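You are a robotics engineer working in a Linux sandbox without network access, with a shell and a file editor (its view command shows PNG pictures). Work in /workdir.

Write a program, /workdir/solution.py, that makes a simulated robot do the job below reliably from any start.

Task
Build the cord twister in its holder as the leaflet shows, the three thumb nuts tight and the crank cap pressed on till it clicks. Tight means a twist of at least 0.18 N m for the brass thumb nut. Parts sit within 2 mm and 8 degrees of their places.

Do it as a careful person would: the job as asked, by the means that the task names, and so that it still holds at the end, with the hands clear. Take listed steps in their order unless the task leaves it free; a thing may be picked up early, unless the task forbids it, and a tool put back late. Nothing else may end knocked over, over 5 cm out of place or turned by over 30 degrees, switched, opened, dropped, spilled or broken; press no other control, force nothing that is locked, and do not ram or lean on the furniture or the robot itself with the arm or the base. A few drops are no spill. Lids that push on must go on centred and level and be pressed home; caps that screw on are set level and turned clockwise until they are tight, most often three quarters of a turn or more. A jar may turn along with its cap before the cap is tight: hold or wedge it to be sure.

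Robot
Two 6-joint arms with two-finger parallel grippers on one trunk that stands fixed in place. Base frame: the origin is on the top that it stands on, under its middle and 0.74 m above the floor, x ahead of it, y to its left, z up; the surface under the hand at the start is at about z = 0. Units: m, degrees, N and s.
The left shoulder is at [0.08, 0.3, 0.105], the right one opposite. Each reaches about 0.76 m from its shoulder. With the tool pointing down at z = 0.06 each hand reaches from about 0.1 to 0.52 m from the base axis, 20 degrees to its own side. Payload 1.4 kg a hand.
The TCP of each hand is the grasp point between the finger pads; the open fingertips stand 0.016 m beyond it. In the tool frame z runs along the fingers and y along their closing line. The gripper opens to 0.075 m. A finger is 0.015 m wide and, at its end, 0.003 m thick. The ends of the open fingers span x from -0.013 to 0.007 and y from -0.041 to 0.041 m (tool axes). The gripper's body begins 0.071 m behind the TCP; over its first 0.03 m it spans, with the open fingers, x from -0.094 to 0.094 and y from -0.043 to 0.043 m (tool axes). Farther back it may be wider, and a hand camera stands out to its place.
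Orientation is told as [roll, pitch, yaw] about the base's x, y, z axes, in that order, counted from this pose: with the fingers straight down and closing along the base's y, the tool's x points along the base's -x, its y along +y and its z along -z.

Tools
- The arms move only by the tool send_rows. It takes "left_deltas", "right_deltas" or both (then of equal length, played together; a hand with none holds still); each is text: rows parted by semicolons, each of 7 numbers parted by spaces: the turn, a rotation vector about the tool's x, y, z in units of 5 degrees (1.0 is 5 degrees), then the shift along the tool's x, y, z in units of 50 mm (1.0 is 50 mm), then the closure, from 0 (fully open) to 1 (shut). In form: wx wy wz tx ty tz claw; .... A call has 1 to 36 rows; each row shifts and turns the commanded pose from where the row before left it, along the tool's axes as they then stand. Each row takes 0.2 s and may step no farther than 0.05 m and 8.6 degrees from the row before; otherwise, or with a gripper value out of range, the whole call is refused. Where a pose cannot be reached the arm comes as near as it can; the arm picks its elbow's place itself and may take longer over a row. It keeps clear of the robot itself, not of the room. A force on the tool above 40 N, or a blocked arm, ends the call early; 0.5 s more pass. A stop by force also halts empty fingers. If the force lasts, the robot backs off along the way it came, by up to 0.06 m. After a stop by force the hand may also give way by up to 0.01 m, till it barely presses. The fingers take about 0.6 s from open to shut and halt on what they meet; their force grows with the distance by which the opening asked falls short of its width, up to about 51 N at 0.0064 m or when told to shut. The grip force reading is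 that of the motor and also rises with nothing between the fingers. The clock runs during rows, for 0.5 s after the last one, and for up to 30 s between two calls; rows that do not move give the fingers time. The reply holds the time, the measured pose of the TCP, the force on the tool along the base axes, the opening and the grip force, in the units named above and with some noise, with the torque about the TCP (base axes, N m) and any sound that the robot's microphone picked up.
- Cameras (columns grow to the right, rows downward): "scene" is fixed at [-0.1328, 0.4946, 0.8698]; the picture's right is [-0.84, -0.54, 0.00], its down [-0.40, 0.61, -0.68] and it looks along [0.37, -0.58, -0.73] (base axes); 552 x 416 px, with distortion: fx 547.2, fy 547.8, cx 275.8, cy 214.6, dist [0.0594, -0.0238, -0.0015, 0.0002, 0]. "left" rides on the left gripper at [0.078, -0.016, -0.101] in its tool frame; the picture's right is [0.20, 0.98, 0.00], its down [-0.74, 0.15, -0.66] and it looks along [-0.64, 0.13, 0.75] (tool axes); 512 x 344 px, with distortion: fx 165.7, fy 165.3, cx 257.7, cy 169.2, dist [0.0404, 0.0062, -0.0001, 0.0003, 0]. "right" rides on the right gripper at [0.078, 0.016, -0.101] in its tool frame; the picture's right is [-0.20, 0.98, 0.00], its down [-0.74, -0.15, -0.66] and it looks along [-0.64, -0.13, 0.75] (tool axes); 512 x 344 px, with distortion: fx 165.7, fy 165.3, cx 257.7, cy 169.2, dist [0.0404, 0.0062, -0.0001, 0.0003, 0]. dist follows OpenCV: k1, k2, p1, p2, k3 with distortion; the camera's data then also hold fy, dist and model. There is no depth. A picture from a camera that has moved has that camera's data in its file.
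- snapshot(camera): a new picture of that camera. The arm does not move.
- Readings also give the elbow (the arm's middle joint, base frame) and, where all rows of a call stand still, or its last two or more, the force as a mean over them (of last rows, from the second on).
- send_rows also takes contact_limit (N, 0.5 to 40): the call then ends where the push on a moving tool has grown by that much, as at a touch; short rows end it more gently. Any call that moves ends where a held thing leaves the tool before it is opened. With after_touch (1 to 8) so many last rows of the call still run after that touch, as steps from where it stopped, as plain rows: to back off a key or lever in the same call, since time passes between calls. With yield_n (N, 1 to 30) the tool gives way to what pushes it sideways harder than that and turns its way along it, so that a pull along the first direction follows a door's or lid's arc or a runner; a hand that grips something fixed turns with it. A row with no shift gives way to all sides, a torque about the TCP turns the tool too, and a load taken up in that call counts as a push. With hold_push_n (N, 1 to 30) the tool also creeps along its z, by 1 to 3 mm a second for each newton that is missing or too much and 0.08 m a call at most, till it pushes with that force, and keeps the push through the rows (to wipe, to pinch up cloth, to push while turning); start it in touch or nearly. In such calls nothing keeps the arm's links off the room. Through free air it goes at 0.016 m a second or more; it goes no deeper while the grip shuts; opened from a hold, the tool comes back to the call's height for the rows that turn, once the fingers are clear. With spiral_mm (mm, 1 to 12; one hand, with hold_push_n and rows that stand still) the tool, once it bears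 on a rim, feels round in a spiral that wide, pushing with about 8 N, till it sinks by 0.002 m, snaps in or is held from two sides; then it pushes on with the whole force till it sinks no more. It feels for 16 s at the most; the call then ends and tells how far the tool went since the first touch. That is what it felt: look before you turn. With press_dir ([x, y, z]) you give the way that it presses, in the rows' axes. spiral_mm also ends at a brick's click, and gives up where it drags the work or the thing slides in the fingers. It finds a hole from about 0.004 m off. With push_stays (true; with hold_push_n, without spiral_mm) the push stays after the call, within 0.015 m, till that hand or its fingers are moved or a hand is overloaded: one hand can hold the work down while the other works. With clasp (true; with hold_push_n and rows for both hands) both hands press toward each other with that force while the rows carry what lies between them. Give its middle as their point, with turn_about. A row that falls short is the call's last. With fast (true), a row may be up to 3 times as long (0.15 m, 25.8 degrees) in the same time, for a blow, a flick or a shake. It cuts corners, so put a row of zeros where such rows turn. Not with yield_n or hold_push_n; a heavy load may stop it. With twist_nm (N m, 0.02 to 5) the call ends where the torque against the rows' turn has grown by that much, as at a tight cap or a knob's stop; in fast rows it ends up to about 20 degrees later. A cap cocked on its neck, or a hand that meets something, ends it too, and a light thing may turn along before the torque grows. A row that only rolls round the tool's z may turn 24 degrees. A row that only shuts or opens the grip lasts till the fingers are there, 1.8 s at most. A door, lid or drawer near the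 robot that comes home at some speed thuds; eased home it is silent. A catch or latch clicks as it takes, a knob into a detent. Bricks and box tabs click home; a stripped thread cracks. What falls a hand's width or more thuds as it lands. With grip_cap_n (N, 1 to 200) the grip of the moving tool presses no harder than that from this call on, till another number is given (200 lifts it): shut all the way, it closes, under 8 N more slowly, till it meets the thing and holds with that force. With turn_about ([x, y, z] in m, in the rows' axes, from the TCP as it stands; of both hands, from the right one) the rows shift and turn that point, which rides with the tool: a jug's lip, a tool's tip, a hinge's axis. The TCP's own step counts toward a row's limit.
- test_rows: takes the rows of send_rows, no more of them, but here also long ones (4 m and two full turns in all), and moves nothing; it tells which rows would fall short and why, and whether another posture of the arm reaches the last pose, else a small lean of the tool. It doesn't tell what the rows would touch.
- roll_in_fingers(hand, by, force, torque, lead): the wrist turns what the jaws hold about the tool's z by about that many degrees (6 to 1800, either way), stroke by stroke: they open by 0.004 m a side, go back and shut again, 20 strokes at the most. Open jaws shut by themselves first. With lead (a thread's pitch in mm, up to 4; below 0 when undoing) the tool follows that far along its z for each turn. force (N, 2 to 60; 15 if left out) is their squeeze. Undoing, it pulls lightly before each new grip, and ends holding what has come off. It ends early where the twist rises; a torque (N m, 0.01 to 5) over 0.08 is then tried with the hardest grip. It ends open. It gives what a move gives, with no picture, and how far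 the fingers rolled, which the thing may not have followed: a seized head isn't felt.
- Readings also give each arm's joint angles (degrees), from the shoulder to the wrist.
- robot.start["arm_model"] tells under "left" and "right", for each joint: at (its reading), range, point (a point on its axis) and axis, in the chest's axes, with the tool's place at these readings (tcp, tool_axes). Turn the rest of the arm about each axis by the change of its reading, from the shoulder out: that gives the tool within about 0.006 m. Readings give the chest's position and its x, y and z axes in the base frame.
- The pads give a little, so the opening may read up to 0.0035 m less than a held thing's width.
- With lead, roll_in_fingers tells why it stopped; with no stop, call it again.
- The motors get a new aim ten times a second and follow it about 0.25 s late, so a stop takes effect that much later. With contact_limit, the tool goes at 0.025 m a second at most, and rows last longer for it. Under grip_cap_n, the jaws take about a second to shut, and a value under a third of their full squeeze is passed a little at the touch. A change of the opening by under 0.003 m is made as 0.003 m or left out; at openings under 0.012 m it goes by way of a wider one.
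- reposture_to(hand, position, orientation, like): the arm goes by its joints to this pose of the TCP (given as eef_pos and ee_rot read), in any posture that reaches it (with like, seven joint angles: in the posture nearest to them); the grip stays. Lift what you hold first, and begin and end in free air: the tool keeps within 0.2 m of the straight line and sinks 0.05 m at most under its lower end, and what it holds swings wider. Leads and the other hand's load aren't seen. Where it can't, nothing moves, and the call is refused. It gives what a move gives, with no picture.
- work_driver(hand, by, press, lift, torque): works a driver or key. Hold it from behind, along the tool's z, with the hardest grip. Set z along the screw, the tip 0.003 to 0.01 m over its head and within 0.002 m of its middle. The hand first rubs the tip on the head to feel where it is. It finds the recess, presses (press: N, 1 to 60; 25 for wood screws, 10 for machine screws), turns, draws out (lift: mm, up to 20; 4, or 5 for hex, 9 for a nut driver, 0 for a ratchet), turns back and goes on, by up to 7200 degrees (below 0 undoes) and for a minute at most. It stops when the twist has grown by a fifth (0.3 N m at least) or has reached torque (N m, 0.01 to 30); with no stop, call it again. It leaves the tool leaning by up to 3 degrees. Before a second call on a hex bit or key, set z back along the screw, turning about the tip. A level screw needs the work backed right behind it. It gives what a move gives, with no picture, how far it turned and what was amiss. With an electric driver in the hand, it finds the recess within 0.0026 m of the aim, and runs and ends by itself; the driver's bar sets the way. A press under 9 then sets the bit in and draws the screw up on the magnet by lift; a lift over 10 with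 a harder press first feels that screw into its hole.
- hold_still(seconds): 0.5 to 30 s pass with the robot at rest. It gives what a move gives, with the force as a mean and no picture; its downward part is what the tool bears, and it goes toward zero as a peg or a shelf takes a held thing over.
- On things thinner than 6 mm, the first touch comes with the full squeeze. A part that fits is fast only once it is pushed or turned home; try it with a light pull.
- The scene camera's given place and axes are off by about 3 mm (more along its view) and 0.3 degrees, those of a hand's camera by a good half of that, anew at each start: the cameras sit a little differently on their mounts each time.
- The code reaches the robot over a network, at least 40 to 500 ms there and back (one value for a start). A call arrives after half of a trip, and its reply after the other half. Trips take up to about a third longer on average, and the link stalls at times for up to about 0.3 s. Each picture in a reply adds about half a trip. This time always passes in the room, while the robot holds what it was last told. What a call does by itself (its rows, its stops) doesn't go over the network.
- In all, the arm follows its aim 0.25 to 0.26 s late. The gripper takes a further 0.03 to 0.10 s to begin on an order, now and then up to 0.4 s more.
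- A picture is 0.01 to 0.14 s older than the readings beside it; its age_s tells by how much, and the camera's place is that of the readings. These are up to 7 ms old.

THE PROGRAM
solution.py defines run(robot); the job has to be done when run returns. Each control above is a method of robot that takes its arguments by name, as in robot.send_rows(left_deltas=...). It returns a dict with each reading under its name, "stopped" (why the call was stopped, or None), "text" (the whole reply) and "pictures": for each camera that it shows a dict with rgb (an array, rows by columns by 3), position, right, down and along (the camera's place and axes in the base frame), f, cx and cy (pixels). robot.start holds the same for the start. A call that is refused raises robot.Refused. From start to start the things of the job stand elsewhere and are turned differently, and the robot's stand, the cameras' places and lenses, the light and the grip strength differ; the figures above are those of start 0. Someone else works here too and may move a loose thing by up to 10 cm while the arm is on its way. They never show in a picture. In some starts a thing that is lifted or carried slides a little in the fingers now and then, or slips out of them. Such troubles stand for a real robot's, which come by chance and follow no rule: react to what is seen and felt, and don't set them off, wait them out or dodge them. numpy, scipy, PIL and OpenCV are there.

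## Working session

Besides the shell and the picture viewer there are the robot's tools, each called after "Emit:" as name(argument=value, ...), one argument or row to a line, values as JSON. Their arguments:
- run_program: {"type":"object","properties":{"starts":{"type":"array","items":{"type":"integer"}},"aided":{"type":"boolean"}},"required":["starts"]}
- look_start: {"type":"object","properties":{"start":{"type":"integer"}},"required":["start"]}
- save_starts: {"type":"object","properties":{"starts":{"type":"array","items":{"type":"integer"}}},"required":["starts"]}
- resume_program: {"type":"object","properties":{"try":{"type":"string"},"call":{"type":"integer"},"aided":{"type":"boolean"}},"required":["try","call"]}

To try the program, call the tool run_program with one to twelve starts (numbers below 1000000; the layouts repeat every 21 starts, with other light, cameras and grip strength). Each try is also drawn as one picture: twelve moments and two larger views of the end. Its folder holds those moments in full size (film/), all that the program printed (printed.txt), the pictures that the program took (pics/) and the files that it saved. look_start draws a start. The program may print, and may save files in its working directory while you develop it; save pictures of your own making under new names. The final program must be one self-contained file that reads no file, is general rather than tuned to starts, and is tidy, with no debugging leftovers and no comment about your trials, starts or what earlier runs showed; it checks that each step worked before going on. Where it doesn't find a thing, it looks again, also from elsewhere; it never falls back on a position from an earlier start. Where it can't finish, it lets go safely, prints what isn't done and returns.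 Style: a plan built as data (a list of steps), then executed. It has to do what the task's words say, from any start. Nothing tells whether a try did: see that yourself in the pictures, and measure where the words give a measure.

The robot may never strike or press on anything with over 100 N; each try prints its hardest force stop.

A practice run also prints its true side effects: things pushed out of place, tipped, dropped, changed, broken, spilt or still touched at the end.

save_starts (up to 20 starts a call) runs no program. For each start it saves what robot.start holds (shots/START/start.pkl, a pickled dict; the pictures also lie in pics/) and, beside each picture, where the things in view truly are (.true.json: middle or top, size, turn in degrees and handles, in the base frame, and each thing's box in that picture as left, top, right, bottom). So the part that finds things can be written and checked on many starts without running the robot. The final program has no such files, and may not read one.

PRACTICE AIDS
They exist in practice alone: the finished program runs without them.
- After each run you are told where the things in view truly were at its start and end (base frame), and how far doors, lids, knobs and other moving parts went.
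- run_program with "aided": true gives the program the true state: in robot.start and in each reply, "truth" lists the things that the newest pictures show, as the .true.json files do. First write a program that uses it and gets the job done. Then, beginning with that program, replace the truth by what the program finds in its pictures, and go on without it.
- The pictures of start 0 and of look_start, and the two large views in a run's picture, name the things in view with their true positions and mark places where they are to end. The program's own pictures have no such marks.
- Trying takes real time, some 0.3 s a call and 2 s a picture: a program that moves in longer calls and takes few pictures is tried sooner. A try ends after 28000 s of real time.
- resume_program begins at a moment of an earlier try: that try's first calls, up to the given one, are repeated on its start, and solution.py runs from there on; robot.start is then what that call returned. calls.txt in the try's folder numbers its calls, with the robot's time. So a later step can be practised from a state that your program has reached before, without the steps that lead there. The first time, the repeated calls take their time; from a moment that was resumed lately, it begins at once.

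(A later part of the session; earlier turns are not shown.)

```bash
cd /workdir; cat src/h_parts.py src/i_see.py
```

```text
# ---------------------------------------------------------------- the parts

BRASS, BLACK, CREAM, RED, GREEN, BROWN, STEEL = range(7)
HOLE = -2


@dataclass(frozen=True)
class Piece:
    """A cylinder or, without a radius, a box of one colour; mm in the part's frame, z up as built."""

    colour: int
    z: tuple
    radius: float = 0
    x: tuple = (0, 0)
    y: tuple = (0, 0)
    teeth: int = 0

    def solid(self, frame):
        return block(frame, self.x, self.y, self.z, self.radius)

    @property
    def bulk(self):
        """The piece as it looks: a gear's outline lies within its tips."""
        return replace(self, radius=self.radius - 1.5) if self.teeth else self

    def edges(self, spacing):
        if self.radius:
            count = max(12, round(2 * math.pi * self.radius / spacing))
            return joined([circle(self.radius * MM, count, np.array([self.x[0], self.y[0], z]) * MM) for z in self.z])
        ring = [(self.x[i], self.y[j]) for i, j in ((0, 0), (1, 0), (1, 1), (0, 1), (0, 0))]
        lines = [[(*xy, z) for xy in ring] for z in self.z] + [[(*xy, z) for z in self.z] for xy in ring[1:]]
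        return joined([polyline(np.array(line) * MM, spacing * MM) for line in lines])

    def flanks(self, eye):
        """The two straight lines that bound a cylinder as seen from an eye."""
        middle = np.array([self.x[0], self.y[0], 0]) * MM
        way = eye - middle
        angles = math.atan2(way[1], way[0]) + np.array([-1, 1]) * math.acos(min(1, self.radius * MM / norm(way[:2])))
        heights = np.arange(self.z[0] + 1, self.z[1] - 0.5, 2.0) * MM
        points = (middle + self.radius * MM * heading(angles)[:, None] + heights[:, None] * UP).reshape(-1, 3)
        return points, 0 * points + UP


@dataclass(frozen=True)
class Grip:
    """An upright stretch of a part that fingers can pinch (mm); a flat one only along the part's y."""

    width: float
    z: tuple
    x: float = 0
    flat: bool = False
    dislike: float = 0
    lean: float = None


@dataclass(eq=False)
class Kind:
    """A kind of part: its pieces, its holes as (z, radius, x, y) on the end faces, and where to hold it."""

    name: str
    count: int
    pieces: tuple
    holes: tuple = ()
    grips: tuple = ()
    rests: tuple = (0, 90, 90, 90)
    either_way_up: bool = False
    round: bool = True
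    sweep: float = 0

    def __post_init__(self):
        self.height = max(piece.z[1] for piece in self.pieces) * MM
        self.middle = self.height / 2 * UP
        self.colours = np.array([piece.colour for piece in self.pieces])
        self.lead = self.pieces[0]
        own = [piece for piece in self.pieces if piece.colour == self.lead.colour]
        self.heart = np.average([(piece.x[0], piece.y[0], np.mean(piece.z)) for piece in own], 0,
                                [piece.radius * np.ptp(piece.z) for piece in own]) * MM
        self.bulk = np.array([piece.bulk.solid(WORLD) for piece in self.pieces])
        self.rims = joined([piece.bulk.edges(2 + piece.radius / 16) for piece in self.pieces])
        self.mouths = [circle(radius * MM, 12, np.array([x, y, z]) * MM) for z, radius, x, y in self.holes]
        levels = [replace(piece, z=(z, z)) for piece in self.pieces for z in np.linspace(*piece.z, 2 + int(np.ptp(piece.z) / 6))]
        self.points = np.unique(np.concatenate([level.edges(3 + level.radius / 16)[0] for level in levels]), axis=0)
        self.size = norm(self.points - self.middle).max()

    def solids(self, frame):
        return [piece.solid(frame) for piece in self.pieces]

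    def colour_along(self, eye, points):
        """The colour met on the way from an eye through points, all in the part's frame; -1 past the part."""
        hits = first_hits(self.bulk, eye, points)
        return np.where(np.isfinite(hits.min(1)), self.colours[hits.argmin(1)], -1)

    def outline(self, eye):
        """The edges in sight of an eye: points, tangents, and the colours to their left and right."""
        points, tangents = joined([self.rims] + [piece.bulk.flanks(eye) for piece in self.pieces if piece.radius])
        seen = in_sight(self.bulk, eye, points)
        points, tangents = points[seen], tangents[seen]
        aside = 0.4 * MM * unit(np.cross(points - eye, tangents))
        sides = self.colour_along(eye, np.concatenate([points - aside, points + aside])).reshape(2, -1).T
        edges = [(points, tangents, sides)]
        for points, tangents in self.mouths:
            upward = points[0, 2] > 0
            if unit(eye - points[0])[2] * (1 if upward else -1) > 0.35:
                seen = in_sight(self.bulk, eye, points)
                edges.append((points[seen], tangents[seen] * (-1 if upward else 1), np.tile((self.colours[0], HOLE), (seen.sum(), 1))))
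        return joined(edges)


BUSH = Kind("brass bush", 3, (Piece(BRASS, (8, 16.5), 8.3), Piece(BRASS, (0, 8), 5.6)),
            ((16.5, 3.2, 0, 0), (0, 3.2, 0, 0)), (Grip(17, (8, 16.5)),))
PINION = Kind("pinion spindle", 3, (Piece(CREAM, (36, 45.5), 14, teeth=12), Piece(CREAM, (45.5, 54.7), 6.6), Piece(STEEL, (0, 36), 2.8)),
              (), (Grip(28, (36, 45.5)), Grip(13.5, (45.5, 54.7), dislike=0.5)), (90,))
DRIVE = Kind("drive gear", 1, (Piece(RED, (17, 26.3), 26, teeth=24), Piece(RED, (26.3, 36), 7.3), Piece(RED, (8, 17), 7.3),
                               Piece(STEEL, (0, 8), 4), Piece(STEEL, (36, 59), 4.9), Piece(STEEL, (59, 70), 4.2), Piece(STEEL, (70, 80), 2.9)),
             (), (Grip(10, (36, 59)),), (37,))
SPACER = Kind("spacer", 3, (Piece(BLACK, (0, 27.8), 6.8),), ((27.8, 3.3, 0, 0), (0, 3.3, 0, 0)), (Grip(14, (8, 28)),), either_way_up=True)
COVER = Kind("gear cover", 1, (Piece(GREEN, (0, 5), 64), Piece(GREEN, (5, 19), 10.8)),
             ((19, 5.2, 0, 0), *((5, 3.4, *at) for at in STUDS)), (Grip(22, (5, 19), lean=-7.5),), (0,), round=False)
NUT = Kind("brass thumb nut", 3, (Piece(BRASS, (4, 14), 12.7), Piece(BRASS, (0, 4), 6.8)),
           ((14, 3.2, 0, 0), (0, 3.2, 0, 0)), (Grip(26, (4, 14), lean=-13),), sweep=135)
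CRANK = Kind("crank", 1, (Piece(BROWN, (12, 39.5), 7.5, (47, 47)), Piece(STEEL, (0, 12), x=(-9, 55.8), y=(-8.8, 8.8))), ((12, 4, 0, 0),),
             (Grip(18, (0, 12), 14, flat=True), Grip(18, (0, 12), 24, flat=True, dislike=0.3), Grip(15, (14, 39), 47, dislike=6)), (0,), round=False, sweep=100)
CAP = Kind("crank cap", 1, (Piece(BLACK, (0, 12.3), 7.9),), ((0, 3.1, 0, 0),), (Grip(16, (0, 12.3)),))
KINDS = (BUSH, PINION, DRIVE, SPACER, COVER, NUT, CRANK, CAP)


@dataclass(eq=False)
class Part:
    kind: Kind
    frame: np.ndarray
    seated: bool = False

    @property
    def solids(self):
        return self.kind.solids(self.frame)

    @property
    def heart(self):
        return place(self.frame, self.kind.heart)


# ---------------------------------------------------------------- seeing the parts

def ramp(value, zero, one):
    return np.clip((value - zero) / (one - zero), 0, 1)


def likeness(rgb, white):
    """How much colours look like each of the parts' colours, from 0 to 1."""
    red, green, blue = np.moveaxis(rgb / white.astype(np.float32) + 0.03, -1, 0)
    warm, yellow = np.log(red / green), np.log(green / blue)
    return np.stack([ramp(yellow, 0.5, 0.75) * ramp(warm, 0.7, 0.55) * ramp(green, 0.12, 0.22),
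                     ramp(green, 0.66, 0.42) * ramp(yellow, 0.22, 0.12) * ramp(np.abs(warm), 0.16, 0.08),
                     ramp(yellow + warm, 0.05, 0.11) * ramp(yellow + warm, 0.42, 0.3) * ramp(green, 0.3, 0.45),
                     ramp(warm, 0.55, 0.8), ramp(warm, -0.05, -0.13),
                     ramp(warm, 0.29, 0.37) * ramp(warm, 0.7, 0.55) * ramp(yellow, 0.65, 0.5) * ramp(green, 0.7, 0.5),
                     0 * green], -1)


def edge_favour(view, sides):
    """Prefers edges that have the model's colours on the right sides."""
    rows, (left_colour, right_colour) = np.arange(len(sides)), sides.T

    def favour(left, right):
        change = likeness(left, view.white) - likeness(right, view.white)
        seen = np.maximum(change[rows, :, left_colour], -change[rows, :, right_colour])
        result = 0.15 + 0.85 * ramp(seen, 0.05, 0.5)
        result[(left_colour == right_colour) | ((sides == STEEL) | (sides < 0)).all(1)] = 0.6
        darker = ramp(right.sum(-1) / (left.sum(-1) + 1), 0.95, 0.7)
        return np.where(right_colour[:, None] == HOLE, darker, result)
    return favour


def teeth_equations(kind, frame, view, points, tangents, outward):
    """Like edge_equations for a gear's rim, which lies where its colour is used up on average."""
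    sight, radial = points - place(inverse(frame), view.eye), unit(points * (1, 1, 0))
    normals = unit(np.cross(sight, tangents)) * outward[:, None]
    smear = np.ptp(kind.lead.z) * np.abs(dot(sight, np.cross(UP, radial))) / (np.abs(sight[:, 2]) + 1e-6)
    inset = (2.4 * np.clip(1 - smear / 4.5, 0.2, 1) - 1.5) * dot(radial, normals)
    pixels = view.project(place(frame, points[:, None] + normals[:, None] * np.arange(-4, 4.1, 0.8)[:, None] * MM))
    like = likeness(sample(view.rgb, pixels), view.white)[..., kind.lead.colour]
    faded = (1.15 if kind.lead.colour == RED else 0.4) * norm(sight) / MM / view.focal[0]
    misses = (like.mean(1) - 0.5) * 8.8 + inset + faded
    support = view.shows(pixels).all(1) * np.clip(like[:, :2].mean(1) - like[:, -2:].mean(1), 0.05, 1)
    weight = np.sqrt(support) / 0.9
    return normals @ frame[:3, :3].T / MM * weight[:, None], misses * weight, support / (1 + (misses / 3) ** 2)


def part_equations(kind, frame, view, solids, tolerance):
    """Edge equations of a part in a view, the points they hold for, how much they count and how well they are met."""
    local, tangents, sides = kind.outline(place(inverse(frame), view.eye))
    points, outward = place(frame, local), (sides[:, 0] >= 0) * 1.0 - (sides[:, 1] >= 0)
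    toothed = (norm(local[:, :2]) > (kind.lead.radius - 2) * MM) & (kind.lead.teeth > 0)
    seen = view.shows(view.project(points)) & (view.local(points)[:, 2] > 0.02) & in_sight(view.blocks(solids), view.eye, points, 1.5 * MM)
    plain, toothed = np.flatnonzero(seen & ~toothed), np.flatnonzero(seen & toothed & (outward != 0))
    found = [edge_equations(view, points[plain], tangents[plain] @ frame[:3, :3].T, tolerance, edge_favour(view, sides[plain]))]
    if len(toothed):
        found.append(teeth_equations(kind, frame, view, local[toothed], tangents[toothed], outward[toothed]))
    (rows, misses, support), used = joined(found), np.r_[plain, toothed]
    outward[toothed] = 1
    weight = np.where(sides[used, 0] == sides[used, 1], 0.4, 1.0)
    swell = outward[used] * norm(rows) * view.local(points[used])[:, 2] / view.focal[0]
    return np.c_[rows, swell] * weight[:, None], misses * weight, points[used], weight ** 2, support


def spread(shift, angle):
    return np.diag(np.r_[np.broadcast_to(shift, 3) * MM, np.broadcast_to(angle, 3) * DEG] ** 2)


def fit_edges(kind, frame, views, solids, tolerances, doubt=spread(8, 25)):
    """Moves a part until its edges lie on those in the views.

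    Gives its frame, the share of its edges that were found, and the covariance of its heart's pose. Blur makes
    outlines swell or shrink a little, so that is fitted too and not taken for distance.
    """
    start = heart = frame @ pose(position=kind.heart)
    hold = np.diag(np.full(7, 0.3 ** -2))
    hold[:6, :6] = np.linalg.inv(doubt)
    for tolerance in tolerances:
        firm, push, found, sought = hold.copy(), hold @ np.r_[difference(start, heart), 0], 0, 1e-9
        for view in views:
            rows, misses, points, weight, support = part_equations(kind, heart @ pose(position=-kind.heart), view, solids, tolerance)
            rows = np.c_[rows[:, :3], np.cross(points - heart[:3, 3], rows[:, :3]), rows[:, 3]]
            firm, push = firm + rows.T @ rows, push + rows.T @ misses
            found, sought = found + support @ weight, sought + weight.sum()
        heart = nudged(heart, np.linalg.solve(firm, push)[:6])
    return heart @ pose(position=-kind.heart), found / sought, np.linalg.inv(firm)[:6, :6]


def register(view, paddle, parts, solids):
    """Corrects where a view was taken from by the edges of the paddle and of the parts on it."""
    told, hold = view.pose, np.linalg.inv(2 * view.arm.doubt(view.q))
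    for tolerance in (2.5, 1.6, 1, 0.6, 0.5):
        equations = [paddle_equations(view, paddle, view.blocks(solids), tolerance)]
        for part in parts:
            rows, misses, points, _, _ = part_equations(part.kind, part.frame, view, solids, tolerance)
            equations.append((np.c_[-rows[:, :3], np.cross(rows[:, :3], points - view.eye)], misses))
        rows, misses = joined(equations)
        view.pose = nudged(view.pose, np.linalg.solve(hold + rows.T @ rows, hold @ difference(told, view.pose) + rows.T @ misses))


def colour_overlap(kind, frames, views, solids):
    """For each frame, how well the part would cover just the patches of its colours in the views."""
    middle, colours = place(frames, kind.middle).mean(0), np.unique(kind.colours[kind.colours != STEEL])
    pieces = carried(kind.bulk, frames)
    steps = np.linspace(-1, 1, 23) * (kind.size + 4 * MM)
    across = np.stack(np.meshgrid(steps, steps, 0), -1).reshape(-1, 3)
    across = across[norm(across) <= steps[-1]]
    both, either = np.zeros(len(frames)), 1e-9
    for view in views:
        points = middle + across @ shortest_turn(UP, middle - view.eye).T
        pixels = view.project(points)
        points, pixels = points[view.shows(pixels)], pixels[view.shows(pixels)]
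        hits = first_hits(pieces, view.eye, points).reshape(len(points), *pieces.shape[:2])
        cover = first_hits(view.blocks(solids), view.eye, points).min(1)
        shown = np.where(hits.min(2) < cover[:, None] + 0.015, kind.colours[hits.argmin(2)], -1)[..., None] == colours
        like = (likeness(sample(view.rgb, pixels), view.white)[:, colours] * (cover > 1 - steps[-1] / norm(middle - view.eye))[:, None])[:, None]
        both, either = both + np.minimum(shown, like).sum((0, 2)), either + np.maximum(shown, like).sum((0, 2))
    return both / either


def nearest_views(views, point, solids, count):
    """The closest views that show a point."""
    showing = [view for view in views if view.local(point)[2] > 0.03 and view.shows(view.project(point), 8)
               and in_sight(view.blocks(solids), view.eye, point[None], 4 * MM)[0]]
    return sorted(showing, key=lambda view: norm(view.eye - point))[:count]


def colour_spots(views, points, colours, reach=0.42):
    """For points (..., 3), how much the views agree that a patch of each colour is there."""
    total, count = np.zeros(points.shape[:-1] + (len(colours),)), np.zeros(points.shape[:-1])
    for view in views:
        like = likeness(cv2.GaussianBlur(view.rgb.astype(np.float32), (0, 0), 0.8), view.white)
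        like[..., CREAM] = cv2.erode(like[..., CREAM], np.ones((3, 3), np.uint8))
        like[..., BLACK] -= 0.8 * cv2.blur(like[..., BLACK] * view.open, (41, 41))
        near = (norm(points - view.eye) < reach) & (view.local(points)[..., 2] > 0.03)
        pixels = view.project(points[near])
        weight = view.shows(pixels) * np.minimum(1, 0.25 / norm(points[near] - view.eye)) ** 3
        total[near] += weight[:, None] * sample(cv2.GaussianBlur(like[..., colours], (0, 0), 1.5), pixels).reshape(len(pixels), len(colours))
        count[near] += weight
    return total / (count[..., None] + 0.5)


def colour_middle(point, colour, radius, views):
    """Draws a point to the middle of the patches of a colour around it."""
    steps = np.linspace(-1, 1, 15) * radius
    across = np.stack(np.meshgrid(steps, steps, 0), -1).reshape(-1, 3)
    across = across[norm(across) <= radius]
    for _ in range(3):
        firm, push = 0.02 * np.eye(3), np.zeros(3)
        for view in views:
            facing = shortest_turn(UP, point - view.eye)
            pixels = view.project(point + across @ facing.T)
            like = likeness(sample(view.rgb, pixels), view.white)[:, colour] * view.shows(pixels)
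            weight = view.shows(pixels).mean() ** 4 * min(1, like.mean() * 5)
            firm += weight * facing[:, :2] @ facing[:, :2].T
            push += weight * facing @ (like @ across) / (like.sum() + 1e-6)
        point = point + np.linalg.solve(firm, push)
    return point


def postures(kind):
    """Ways in which a kind of part may lie about."""
    tilts = {COVER: (0,), CRANK: (0, 20), DRIVE: (0, 36, 105), PINION: (0, 45, 73, 95, 180)}.get(kind, (0, 25, 50, 70, 90, 180))
    turns = [axis_turn(2, angle) @ axis_turn(1, tilt * DEG) for tilt in tilts
             for angle in np.arange(0, 2 * math.pi, math.pi / 6)[:1 if tilt % 180 == 0 and kind not in (CRANK, COVER) else None]]
    if kind is CRANK:
        turns = [axis_turn(2, angle) @ axis_turn(0, roll * DEG) @ axis_turn(1, pitch * DEG) for angle in np.arange(0, 2 * math.pi, math.pi / 12)
                 for roll, pitch in ((0, 0), (0, 15), (0, -15), (90, 0), (-90, 0))]
    return np.array(turns)


def recognise(kind, point, views, solids, tries=3):
    """The best fit of a kind of part to the patch of its colour at a point: its frame and a score up to 1."""
    lead = kind.lead
    point = colour_middle(point, lead.colour, 1.3 * math.hypot(lead.radius, np.ptp(lead.z) / 2) * MM, views)
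    turns = postures(kind)
    frames = pose(turns, point - turns @ kind.heart)
    rough = colour_overlap(kind, frames, views[:4], solids)
    if rough.max() < 0.2:
        return frames[0], 0.0
    if kind in (PINION, CRANK, COVER):
        likely = np.argsort(-rough)[:24]
        frames, rough = frames[likely], rough[likely] + [fit_edges(kind, frame, views[:3], solids, [1.5])[1] for frame in frames[likely]]
    return max((appraised(kind, frame, views, solids, (2.5, 1.6, 1, 0.6)) for frame in frames[np.argsort(-rough)[:tries]]), key=lambda fit: fit[1])


def appraised(kind, frame, views, solids, tolerances):
    """A loose part's frame fitted to the views, and a score for its edges, its colours and its resting on something."""
    frame, edges, _ = fit_edges(kind, frame, views, solids, tolerances)
    gap = signed_distance(solids, place(frame, kind.points)).min()
    return frame, (edges + colour_overlap(kind, frame[None], views, solids)[0]) / 2 * (0.4 + 0.6 * ramp(abs(gap), 9 * MM, 2 * MM))


def find_parts(views, ground, solids, kinds=KINDS, heights=(7, 14, 22, 32), spare=4):
    """Parts that stand on a grid of ground points: (score, kind, frame), best first, none overlapping."""
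    colours = sorted({kind.lead.colour for kind in kinds})
    points = ground[:, :, None] + np.array(heights)[:, None] * MM * UP
    votes = np.nan_to_num(colour_spots(views, points, colours))
    fits = []
    for colour, vote in zip(colours, np.moveaxis(votes, -1, 0)):
        rivals = [kind for kind in kinds if kind.lead.colour == colour]
        vote = ndimage.gaussian_filter(vote, (rivals[0].lead.radius / 12,) * 2 + (0,))
        for _ in range(sum(kind.count for kind in rivals) + spare):
            spot = points[np.unravel_index(vote.argmax(), vote.shape)]
            if vote.max() < 0.1:
                break
            vote[norm((points - spot)[..., :2]) < (9 + rivals[0].lead.radius) * MM] = 0
            near = nearest_views(views, spot, solids, 6)
            for kind in rivals if len(near) > 1 else ():
                frame, score = recognise(kind, spot, near, solids)
                fits.append((score, kind, frame))
    found = []
    for score, kind, frame in sorted(fits, key=lambda fit: -fit[0]):
        heart = place(frame, kind.heart)
        if score > 0.2 and all(signed_distance(carried(other.bulk, at), heart).min() > 3 * MM for _, other, at in found):
            found.append((score, kind, frame))
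    return found


def tooth_phase(kind, frame, views, solids):
    """The angle of one of a gear's teeth in its frame, and how clearly the teeth were seen."""
    gear, angles = kind.lead, np.arange(0, 2 * math.pi, 2 * math.pi / kind.lead.teeth / 12)
    total = 0
    for view in views:
        for inset in (1.0, 1.8, 2.6):
            points = place(frame, (heading(angles) * (gear.radius - inset) + gear.z[1] * UP) * MM)
            pixels = view.project(points)
            seen = (view.shows(pixels) & in_sight(np.r_[view.blocks(solids), kind.solids(frame)], view.eye, points, MM)).reshape(-1, 12).all(1)
            red, green, blue = np.log(sample(view.rgb, pixels) + 8).T
            waves = ((red - green if gear.colour == RED else 2 * blue - red) * np.exp(1j * gear.teeth * angles)).reshape(-1, 12).sum(1)
            total += (waves / (np.abs(waves) + 0.1))[seen].sum()
    return np.angle(total) / gear.teeth, abs(total) / (3 * gear.teeth * len(views))
```

```bash
cd /workdir; cat src/k_plan.py src/m_bench.py
```

```text
# ---------------------------------------------------------------- choosing a grasp

APPROACH = 35 * MM
LET_GO = 6 * MM
SPARE_OPENINGS = np.array([14, 8, 5]) * MM


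@dataclass
class Move:
    """How one arm takes a part and where it brings it. The ways are offsets from the tool's poses."""

    arm: Arm
    part: Part
    grip: Grip
    hand: np.ndarray
    cost: float
    start: np.ndarray
    opening: float
    way_in: np.ndarray
    way_up: np.ndarray
    goal: np.ndarray
    way_out: np.ndarray

    @property
    def load(self):
        return Cloud(place(inverse(self.hand), self.part.kind.points))


def spins(count):
    return pose(axis_turn(2, np.arange(count) * 2 * math.pi / count))


@functools.lru_cache(maxsize=None)
def pinches(kind):
    """Ways to pinch a kind of part: the tool in its frame, the grips, and costs. Round parts are pinched along their y."""
    found = []
    for grip in kind.grips:
        leans = np.arange(-180, 180, 7.5) if kind.round else np.arange(-45, 46, 7.5)
        heights = np.linspace(*grip.z, 3 + int(np.ptp(grip.z) / 16))
        lean, height, depth = (column.ravel() for column in np.meshgrid(np.radians(leans), heights, (5, 9, 12, 14)))
        rotations = axis_turn(1, lean) @ TOOL_DOWN
        hands = pose(rotations, (height[:, None] * UP - rotations[..., 2] * depth[:, None]) * MM)
        x, _, z = np.moveaxis(place(inverse(hands), np.linspace(*grip.z, 40)[:, None] * UP * MM), -1, 0) / MM
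        contact = ((z < 15) & (z > -8) & (x < 5.5) & (x > -5 - (16 - z) / 3)).mean(1) * np.ptp(grip.z)
        costs = grip.dislike + 0.3 * ramp(contact, 14, 7) + 3 * ramp(contact, 6, 3) ** 2
        if grip.lean is not None:
            costs += np.abs(lean / DEG - grip.lean) / 8
        for spin in spins(1 if kind.round else 2 if grip.flat else 18):
            spun = shifted(spin @ hands, grip.x * MM * EX)
            good = (contact > 3) & (hand_cloud(round(grip.width + 3), 1).clearance(spun, kind.solids(WORLD)) > 0.9 * MM)
            found.append((spun[good], np.full(good.sum(), grip), costs[good]))
    return joined(found)


def like_frames(kind, frame, count=24):
    """All frames in which a part would look as it does in this one."""
    if not kind.round:
        return frame[None]
    axis = frame[:3, 2]
    level = unit(np.cross(UP, axis) + 1e-6 * unit(np.cross(axis, frame[:3, 0])))
    frames = pose(np.stack([np.cross(level, axis), level, axis], 1), frame[:3, 3]) @ spins(count)
    return np.concatenate([frames, frames @ pose(TOOL_DOWN, kind.height * UP)]) if kind.either_way_up else frames


def tightness(room):
    """The cost of passing something closely."""
    return np.where(room > 0.6 * MM, 4 * ramp(room, 3.5 * MM, 0.6 * MM) ** 2 + 0.5 * ramp(room, 8 * MM, 0), np.inf)


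def awkwardness(arm, tools):
    """The cost of tool poses for an arm: leaning, stretching, nearing the joints' limits, and a flat line of sight."""
    q = arm.joints(tools)
    slack = arm.slack(q)
    cost = (1.5 * ramp(slack, 9 * DEG, 2 * DEG) ** 2 + ramp(q[..., 2], 65 * DEG, 25 * DEG) + 0.2 * ramp(np.abs(q[..., 4]), 0, 60 * DEG)
            + 0.6 * (1 + tools[..., 2, 2]) + 2 * ramp(tools[..., 2, :3] @ arm.told_mount[:3, 3], 85 * MM, 10 * MM))
    return np.where(slack > 2 * DEG, cost, np.inf)


def clearest_way(arm, tool, ways, solids, opening, load=None):
    """Of straight ways from a tool pose, the one of least cost, and that cost."""
    shares = np.array([0.15, 0.3, 0.5, 0.75, 1])[:, None]
    q = arm.joints(shifted(tool, np.array(ways)[:, None] * shares))
    room = arm.clearance(np.nan_to_num(q), solids, opening).reshape(len(ways), -1)
    costs = tightness(room.min(1)) + 2 * ramp(room[:, -1], 12 * MM, 0) + np.where(arm.slack(q).min(1) > DEG, 0, np.inf)
    if load:
        room = load.clearance(shifted(tool, np.array([0 * UP, *ways])[:, None] * shares), solids).reshape(-1, len(shares))
        costs += 3 * ramp(room[1:].min(1), min(room[0, 0], 0), min(room[0, 0], 0) - 3 * MM) + ramp(room[1:, -1], 8 * MM, 0)
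    return ways[costs.argmin()], costs.min()


class Holds:
    """The costs for an arm of each pinch at each of some frames: to take a part there or, given a rise, to bring it there.

    The costs start as lower bounds. Only the promising ones are checked, first for room, then for ways in and out.
    """

    def __init__(self, arm, kind, frames, solids, rise=None, sweep=0):
        self.arm, self.kind, self.frames, self.solids, self.rise = arm, kind, frames, solids, rise
        self.hands, self.grips, costs = pinches(kind)
        tilts = frames[:, 2] @ self.hands
        corners = np.concatenate([corners.reshape(-1, 3) for corners, _ in hand_pieces(0.02, arm.sign)])
        self.over_table = tightness((tilts[..., :3] @ corners.T).min(-1) + tilts[..., 3])
        pinch, frame = np.nonzero((tilts[..., 2] < -0.3) & (self.over_table < np.inf))
        tools = frames[frame] @ self.hands[pinch]
        own = awkwardness(arm, tools)
        own = own / 2 + costs[pinch] if rise is None else np.maximum(own, awkwardness(arm, shifted(tools, rise * UP)))
        for angle in np.linspace(0, sweep, 5)[1:] if sweep else ():
            own = np.maximum(own, awkwardness(arm, shifted(frames[frame] @ flat_pose(0, 0, angle) @ self.hands[pinch], rise * UP)))
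        self.costs = np.full(tilts.shape[:2], np.inf)
        self.costs[pinch, frame] = own + self.over_table[pinch, frame]
        self.openings, self.ways = np.zeros(self.costs.shape), {}

    def check_room(self, pinch, frame):
        q = self.arm.joints(self.frames[frame] @ self.hands[pinch])
        openings = self.grips[pinch[0]].width * MM + (SPARE_OPENINGS if self.rise is None else np.array([LET_GO]))
        costs = np.array([tightness(self.arm.clearance(q, self.solids, opening)) + extra for opening, extra in zip(openings, (0, 0.6, 2))])
        self.costs[pinch, frame] += costs.min(0) - self.over_table[pinch, frame]
        self.openings[pinch, frame] = openings[costs.argmin(0)]

    def check_ways(self, pinch, frame):
        arm, tool, width = self.arm, self.frames[frame] @ self.hands[pinch], self.grips[pinch].width * MM
        backs = [APPROACH * unit(share * UP - (1 - share) * tool[:3, 2]) for share in (0, 0.5, 1)]
        with_part = np.concatenate([self.solids, self.kind.solids(self.frames[frame])])
        empty, first = clearest_way(arm, tool, backs + [0.6 * way for way in backs], with_part, self.openings[pinch, frame])
        if self.rise is None:
            load = Cloud(place(inverse(self.hands[pinch]), self.kind.points))
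            laden, second = clearest_way(arm, tool, [0.7 * way for way in backs[::-1]], self.solids, width, load)
        else:
            laden, second = clearest_way(arm, tool, [self.rise * UP], self.solids, width)
        self.ways[pinch, frame] = empty, laden
        self.costs[pinch, frame] += (first + second) / 2 - 0.5

    def best(self, other):
        """The best pinch and frame together with the holds at the move's other end; None if that took more checking."""
        total = self.costs + other.costs.min(1, keepdims=True)
        best = np.unravel_index(total.argmin(), total.shape)
        if best in self.ways or total[best] == np.inf:
            return best
        if self.openings[best]:
            self.check_ways(*best)
        else:
            total[(self.openings > 0) | (self.grips != self.grips[best[0]])[:, None]] = np.inf
            self.check_room(*np.unravel_index(np.argsort(total, None, "stable")[:min(64, np.isfinite(total).sum())], total.shape))
        return None


def least_cost(take, bring):
    return (take.costs.min(1) + bring.costs.min(1)).min()


def best_move(part, takes, brings, limit=np.inf):
    """The cheapest move, given each arm's holds at both ends; None if there is none under the limit."""
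    for _ in range(300):
        take, bring = min(zip(takes, brings), key=lambda ends: least_cost(*ends))
        if least_cost(take, bring) >= limit:
            return None
        first = take.best(bring)
        last = first and bring.best(take)
        if last and first[0] == last[0]:
            return Move(take.arm, part, take.grips[first[0]], take.hands[first[0]], least_cost(take, bring), take.frames[first[1]],
                        take.openings[first], *take.ways[first], bring.frames[last[1]], bring.ways[last][0])
    return None


def resting_places(part, paddle, solids, random, count=260):
    """Frames in which a part could be put down: on free table or, if small, on the rack's high step."""
    kind = part.kind
    tilts = kind.rests + (180,) * int(part.frame[2, 2] < -0.7 and 0 in kind.rests)
    turns = axis_turn(2, random.uniform(0, 2 * math.pi, count)) @ axis_turn(1, np.radians(random.choice(tilts, count)))
    spots = random.uniform((-0.22, -0.28, 0), (-0.13, 0.32, 0), (count, 3))
    if kind.size < 0.02:
        spots[::3] = random.choice(RACK_SPOTS, len(spots[::3])) * MM
    spots = place(paddle, spots)
    frames = pose(turns, spots - turns @ kind.middle)
    frames[:, 2, 3] += spots[:, 2] - place(frames, kind.points)[..., 2].min(1)
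    around = signed_distance(solids, place(frames, kind.middle))
    around[signed_distance(solids, spots - MM * UP) < 0] = np.inf
    return frames[around.min(1) > kind.size + 12 * MM]


def plan_move(arms, part, goals, rise, paddle, solids, random):
    """The next move that takes a part towards one of its goal frames, and whether it ends there.

    Where no single grasp serves well, the part is first put down elsewhere, turned so that the next grasp does.
    """
    kind = part.kind
    takes = [Holds(arm, kind, like_frames(kind, part.frame), solids) for arm in arms]
    seats = [Holds(arm, kind, goals, solids, rise, kind.sweep * DEG) for arm in arms]
    best = best_move(part, takes, seats)
    direct, limit = True, best.cost - 2.5 if best else np.inf
    if limit < 1.5:
        return best, direct
    stops = [[[Holds(arm, kind, like_frames(kind, frame, 8 if abs(frame[2, 2]) > 0.9 else 2), solids, height) for arm in arms]
              for height in (15 * MM, None)] for frame in resting_places(part, paddle, solids, random)]

    def onward(stop):
        return min(min(map(least_cost, stop[1], seats)), 9 + 2 * min(np.sort(holds.costs.min(1))[:60].clip(0, 5).mean() for holds in stop[1]))

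    for _ in range(min(25, len(stops))):
        bounds = [min(map(least_cost, takes, stop[0])) + onward(stop) for stop in stops]
        if min(bounds) >= limit - 0.3:
            break
        stop = stops.pop(np.argmin(bounds))
        move = best_move(part, takes, stop[0], limit - onward(stop))
        if move:
            best_move(part, stop[1], seats, limit - move.cost)
            if move.cost + onward(stop) < limit:
                best, direct, limit = move, False, move.cost + onward(stop)
    return best, direct


# ---------------------------------------------------------------- the bench

PARKED = {"right": np.radians((-45, -40, 118, 50, 0, 0)), "left": np.radians((45, -40, 118, 50, 0, 0))}
SURVEY = {
    "right": ((-14, -24, 116, 80, 8, 46), (-26, 10, 88, 78, -10, 100), (-66, -24, 116, 72, 8, 98),
              (22, -2, 106, 48, -6, 110), (46, 30, 64, 78, -14, 112), (56, -26, 116, 72, 2, -56),
              (46, 34, 52, 80, 8, -12), (-24, -8, 118, 82, 34, -74), (-58, 38, 58, 70, 40, -80),
              (-40, 24, 74, 78, 20, -90), (-8, 16, 76, 80, -4, -112), (-22, 14, 80, 82, -4, -50),
              (-4, -18, 112, 78, -8, -40)),
    "left": ((-70, 46, 34, 82, 6, -82), (-64, -32, 120, 70, 2, 62), (-34, 10, 84, 82, 10, 114),
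             (-28, 40, 56, 76, -42, 108), (-56, -20, 112, 74, -2, 24), (-30, 8, 88, 74, -4, -18),
             (-40, -8, 106, 74, 10, -58), (-28, 14, 84, 70, 16, -104), (-34, 4, 102, 40, 10, -108),
             (-52, 38, 58, 76, 32, -114), (-80, 24, 68, 82, 0, -94))}


class Bench:
    """The two arms and all that is known of what stands on the table."""

    def __init__(self, robot):
        self.robot = robot
        self.arms = [Arm(robot, side) for side in ("right", "left")]
        self.paddle, self.fixtures, self.views = None, [], []

    def other(self, arm):
        return self.arms[arm is self.arms[0]]

    def obstacles(self, arm):
        return np.array(self.fixtures + self.other(arm).solids())

    def go(self, arm, q, rest=0):
        arm.travel(q, self.obstacles(arm), rest=rest)

    def park(self, arm):
        if arm.effort(PARKED[arm.side]) > 0.1:
            self.go(arm, PARKED[arm.side])

    def look_at(self, arm, target, distances, elevations, unlike=(), aside=1.0):
        """Takes a picture of a point, from a direction other than those of the given views."""
        q, eyes = arm.viewpoints(target, distances, elevations)
        cost = 0.25 * arm.effort(q) + 8 * norm(eyes - target)
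        for view in unlike:
            cost += aside * 3 * np.maximum(1 - angle_between(eyes - target, view.eye - target) / (70 * DEG), 0) ** 2
        solids = self.obstacles(arm)
        for some in np.array_split(np.argsort(cost), 1 + len(cost) // 32):
            for k in some[arm.clearance(q[some], solids) > 14 * MM]:
                if in_sight(solids, eyes[k], target[None], 12 * MM)[0]:
                    self.go(arm, q[k], rest=2)
                    return arm.look()
        raise Trouble("no place to look from")

    def survey(self):
        """Looks over the table with both hands, finds the paddle and learns where the arms truly are."""
        for arm in self.arms:
            arm.follow([arm.q - (0, 14 * DEG, 0, 0, 0, 0), PARKED[arm.side]])
        for arm in self.arms:
            for q in np.radians(SURVEY[arm.side]):
                arm.follow([q], rest=2)
                self.views.append(arm.look())
            arm.follow([PARKED[arm.side]])
        survey = Survey(self.arms, self.views)
        survey.adjust([8, 6, 4, 3, 2, 1.5, 1, 0.7])
        self.paddle, match = find_paddle(self.views)
        survey.carry(pose(position=-self.paddle[2, 3] * UP))
        self.paddle[2, 3] = 0
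        self.fixtures = [solid for solids in (room_solids, holder_solids, rack_solids, tray_solids, paddle_solids) for solid in solids(self.paddle)]
        self.fixtures.append(block(WORLD, (0, 900), (-900, 900), (0, 45)))
        self.fixtures.append(block(self.paddle, (-200, 200), (80, 480), (0, 90)))
        self.anchor(survey, [3, 2, 2, 1.5, 1, 0.7])
        for arm in self.arms:
            close = []
            for elevations in ((55, 85), (35, 55), (25, 40), (45, 70), (25, 45)):
                close.append(self.look_at(arm, place(self.paddle, DECK * MM * UP), (0.11, 0.2), elevations, close))
            self.views += close
            self.park(arm)
        self.anchor(Survey(self.arms, self.views), [2, 1.5, 1, 0.7, 0.6, 0.5, 0.4])
        return match

    def anchor(self, survey, tolerances):
        solids = paddle_solids(self.paddle)
        survey.adjust(tolerances, lambda view, tolerance: paddle_equations(view, self.paddle, solids, tolerance))
```

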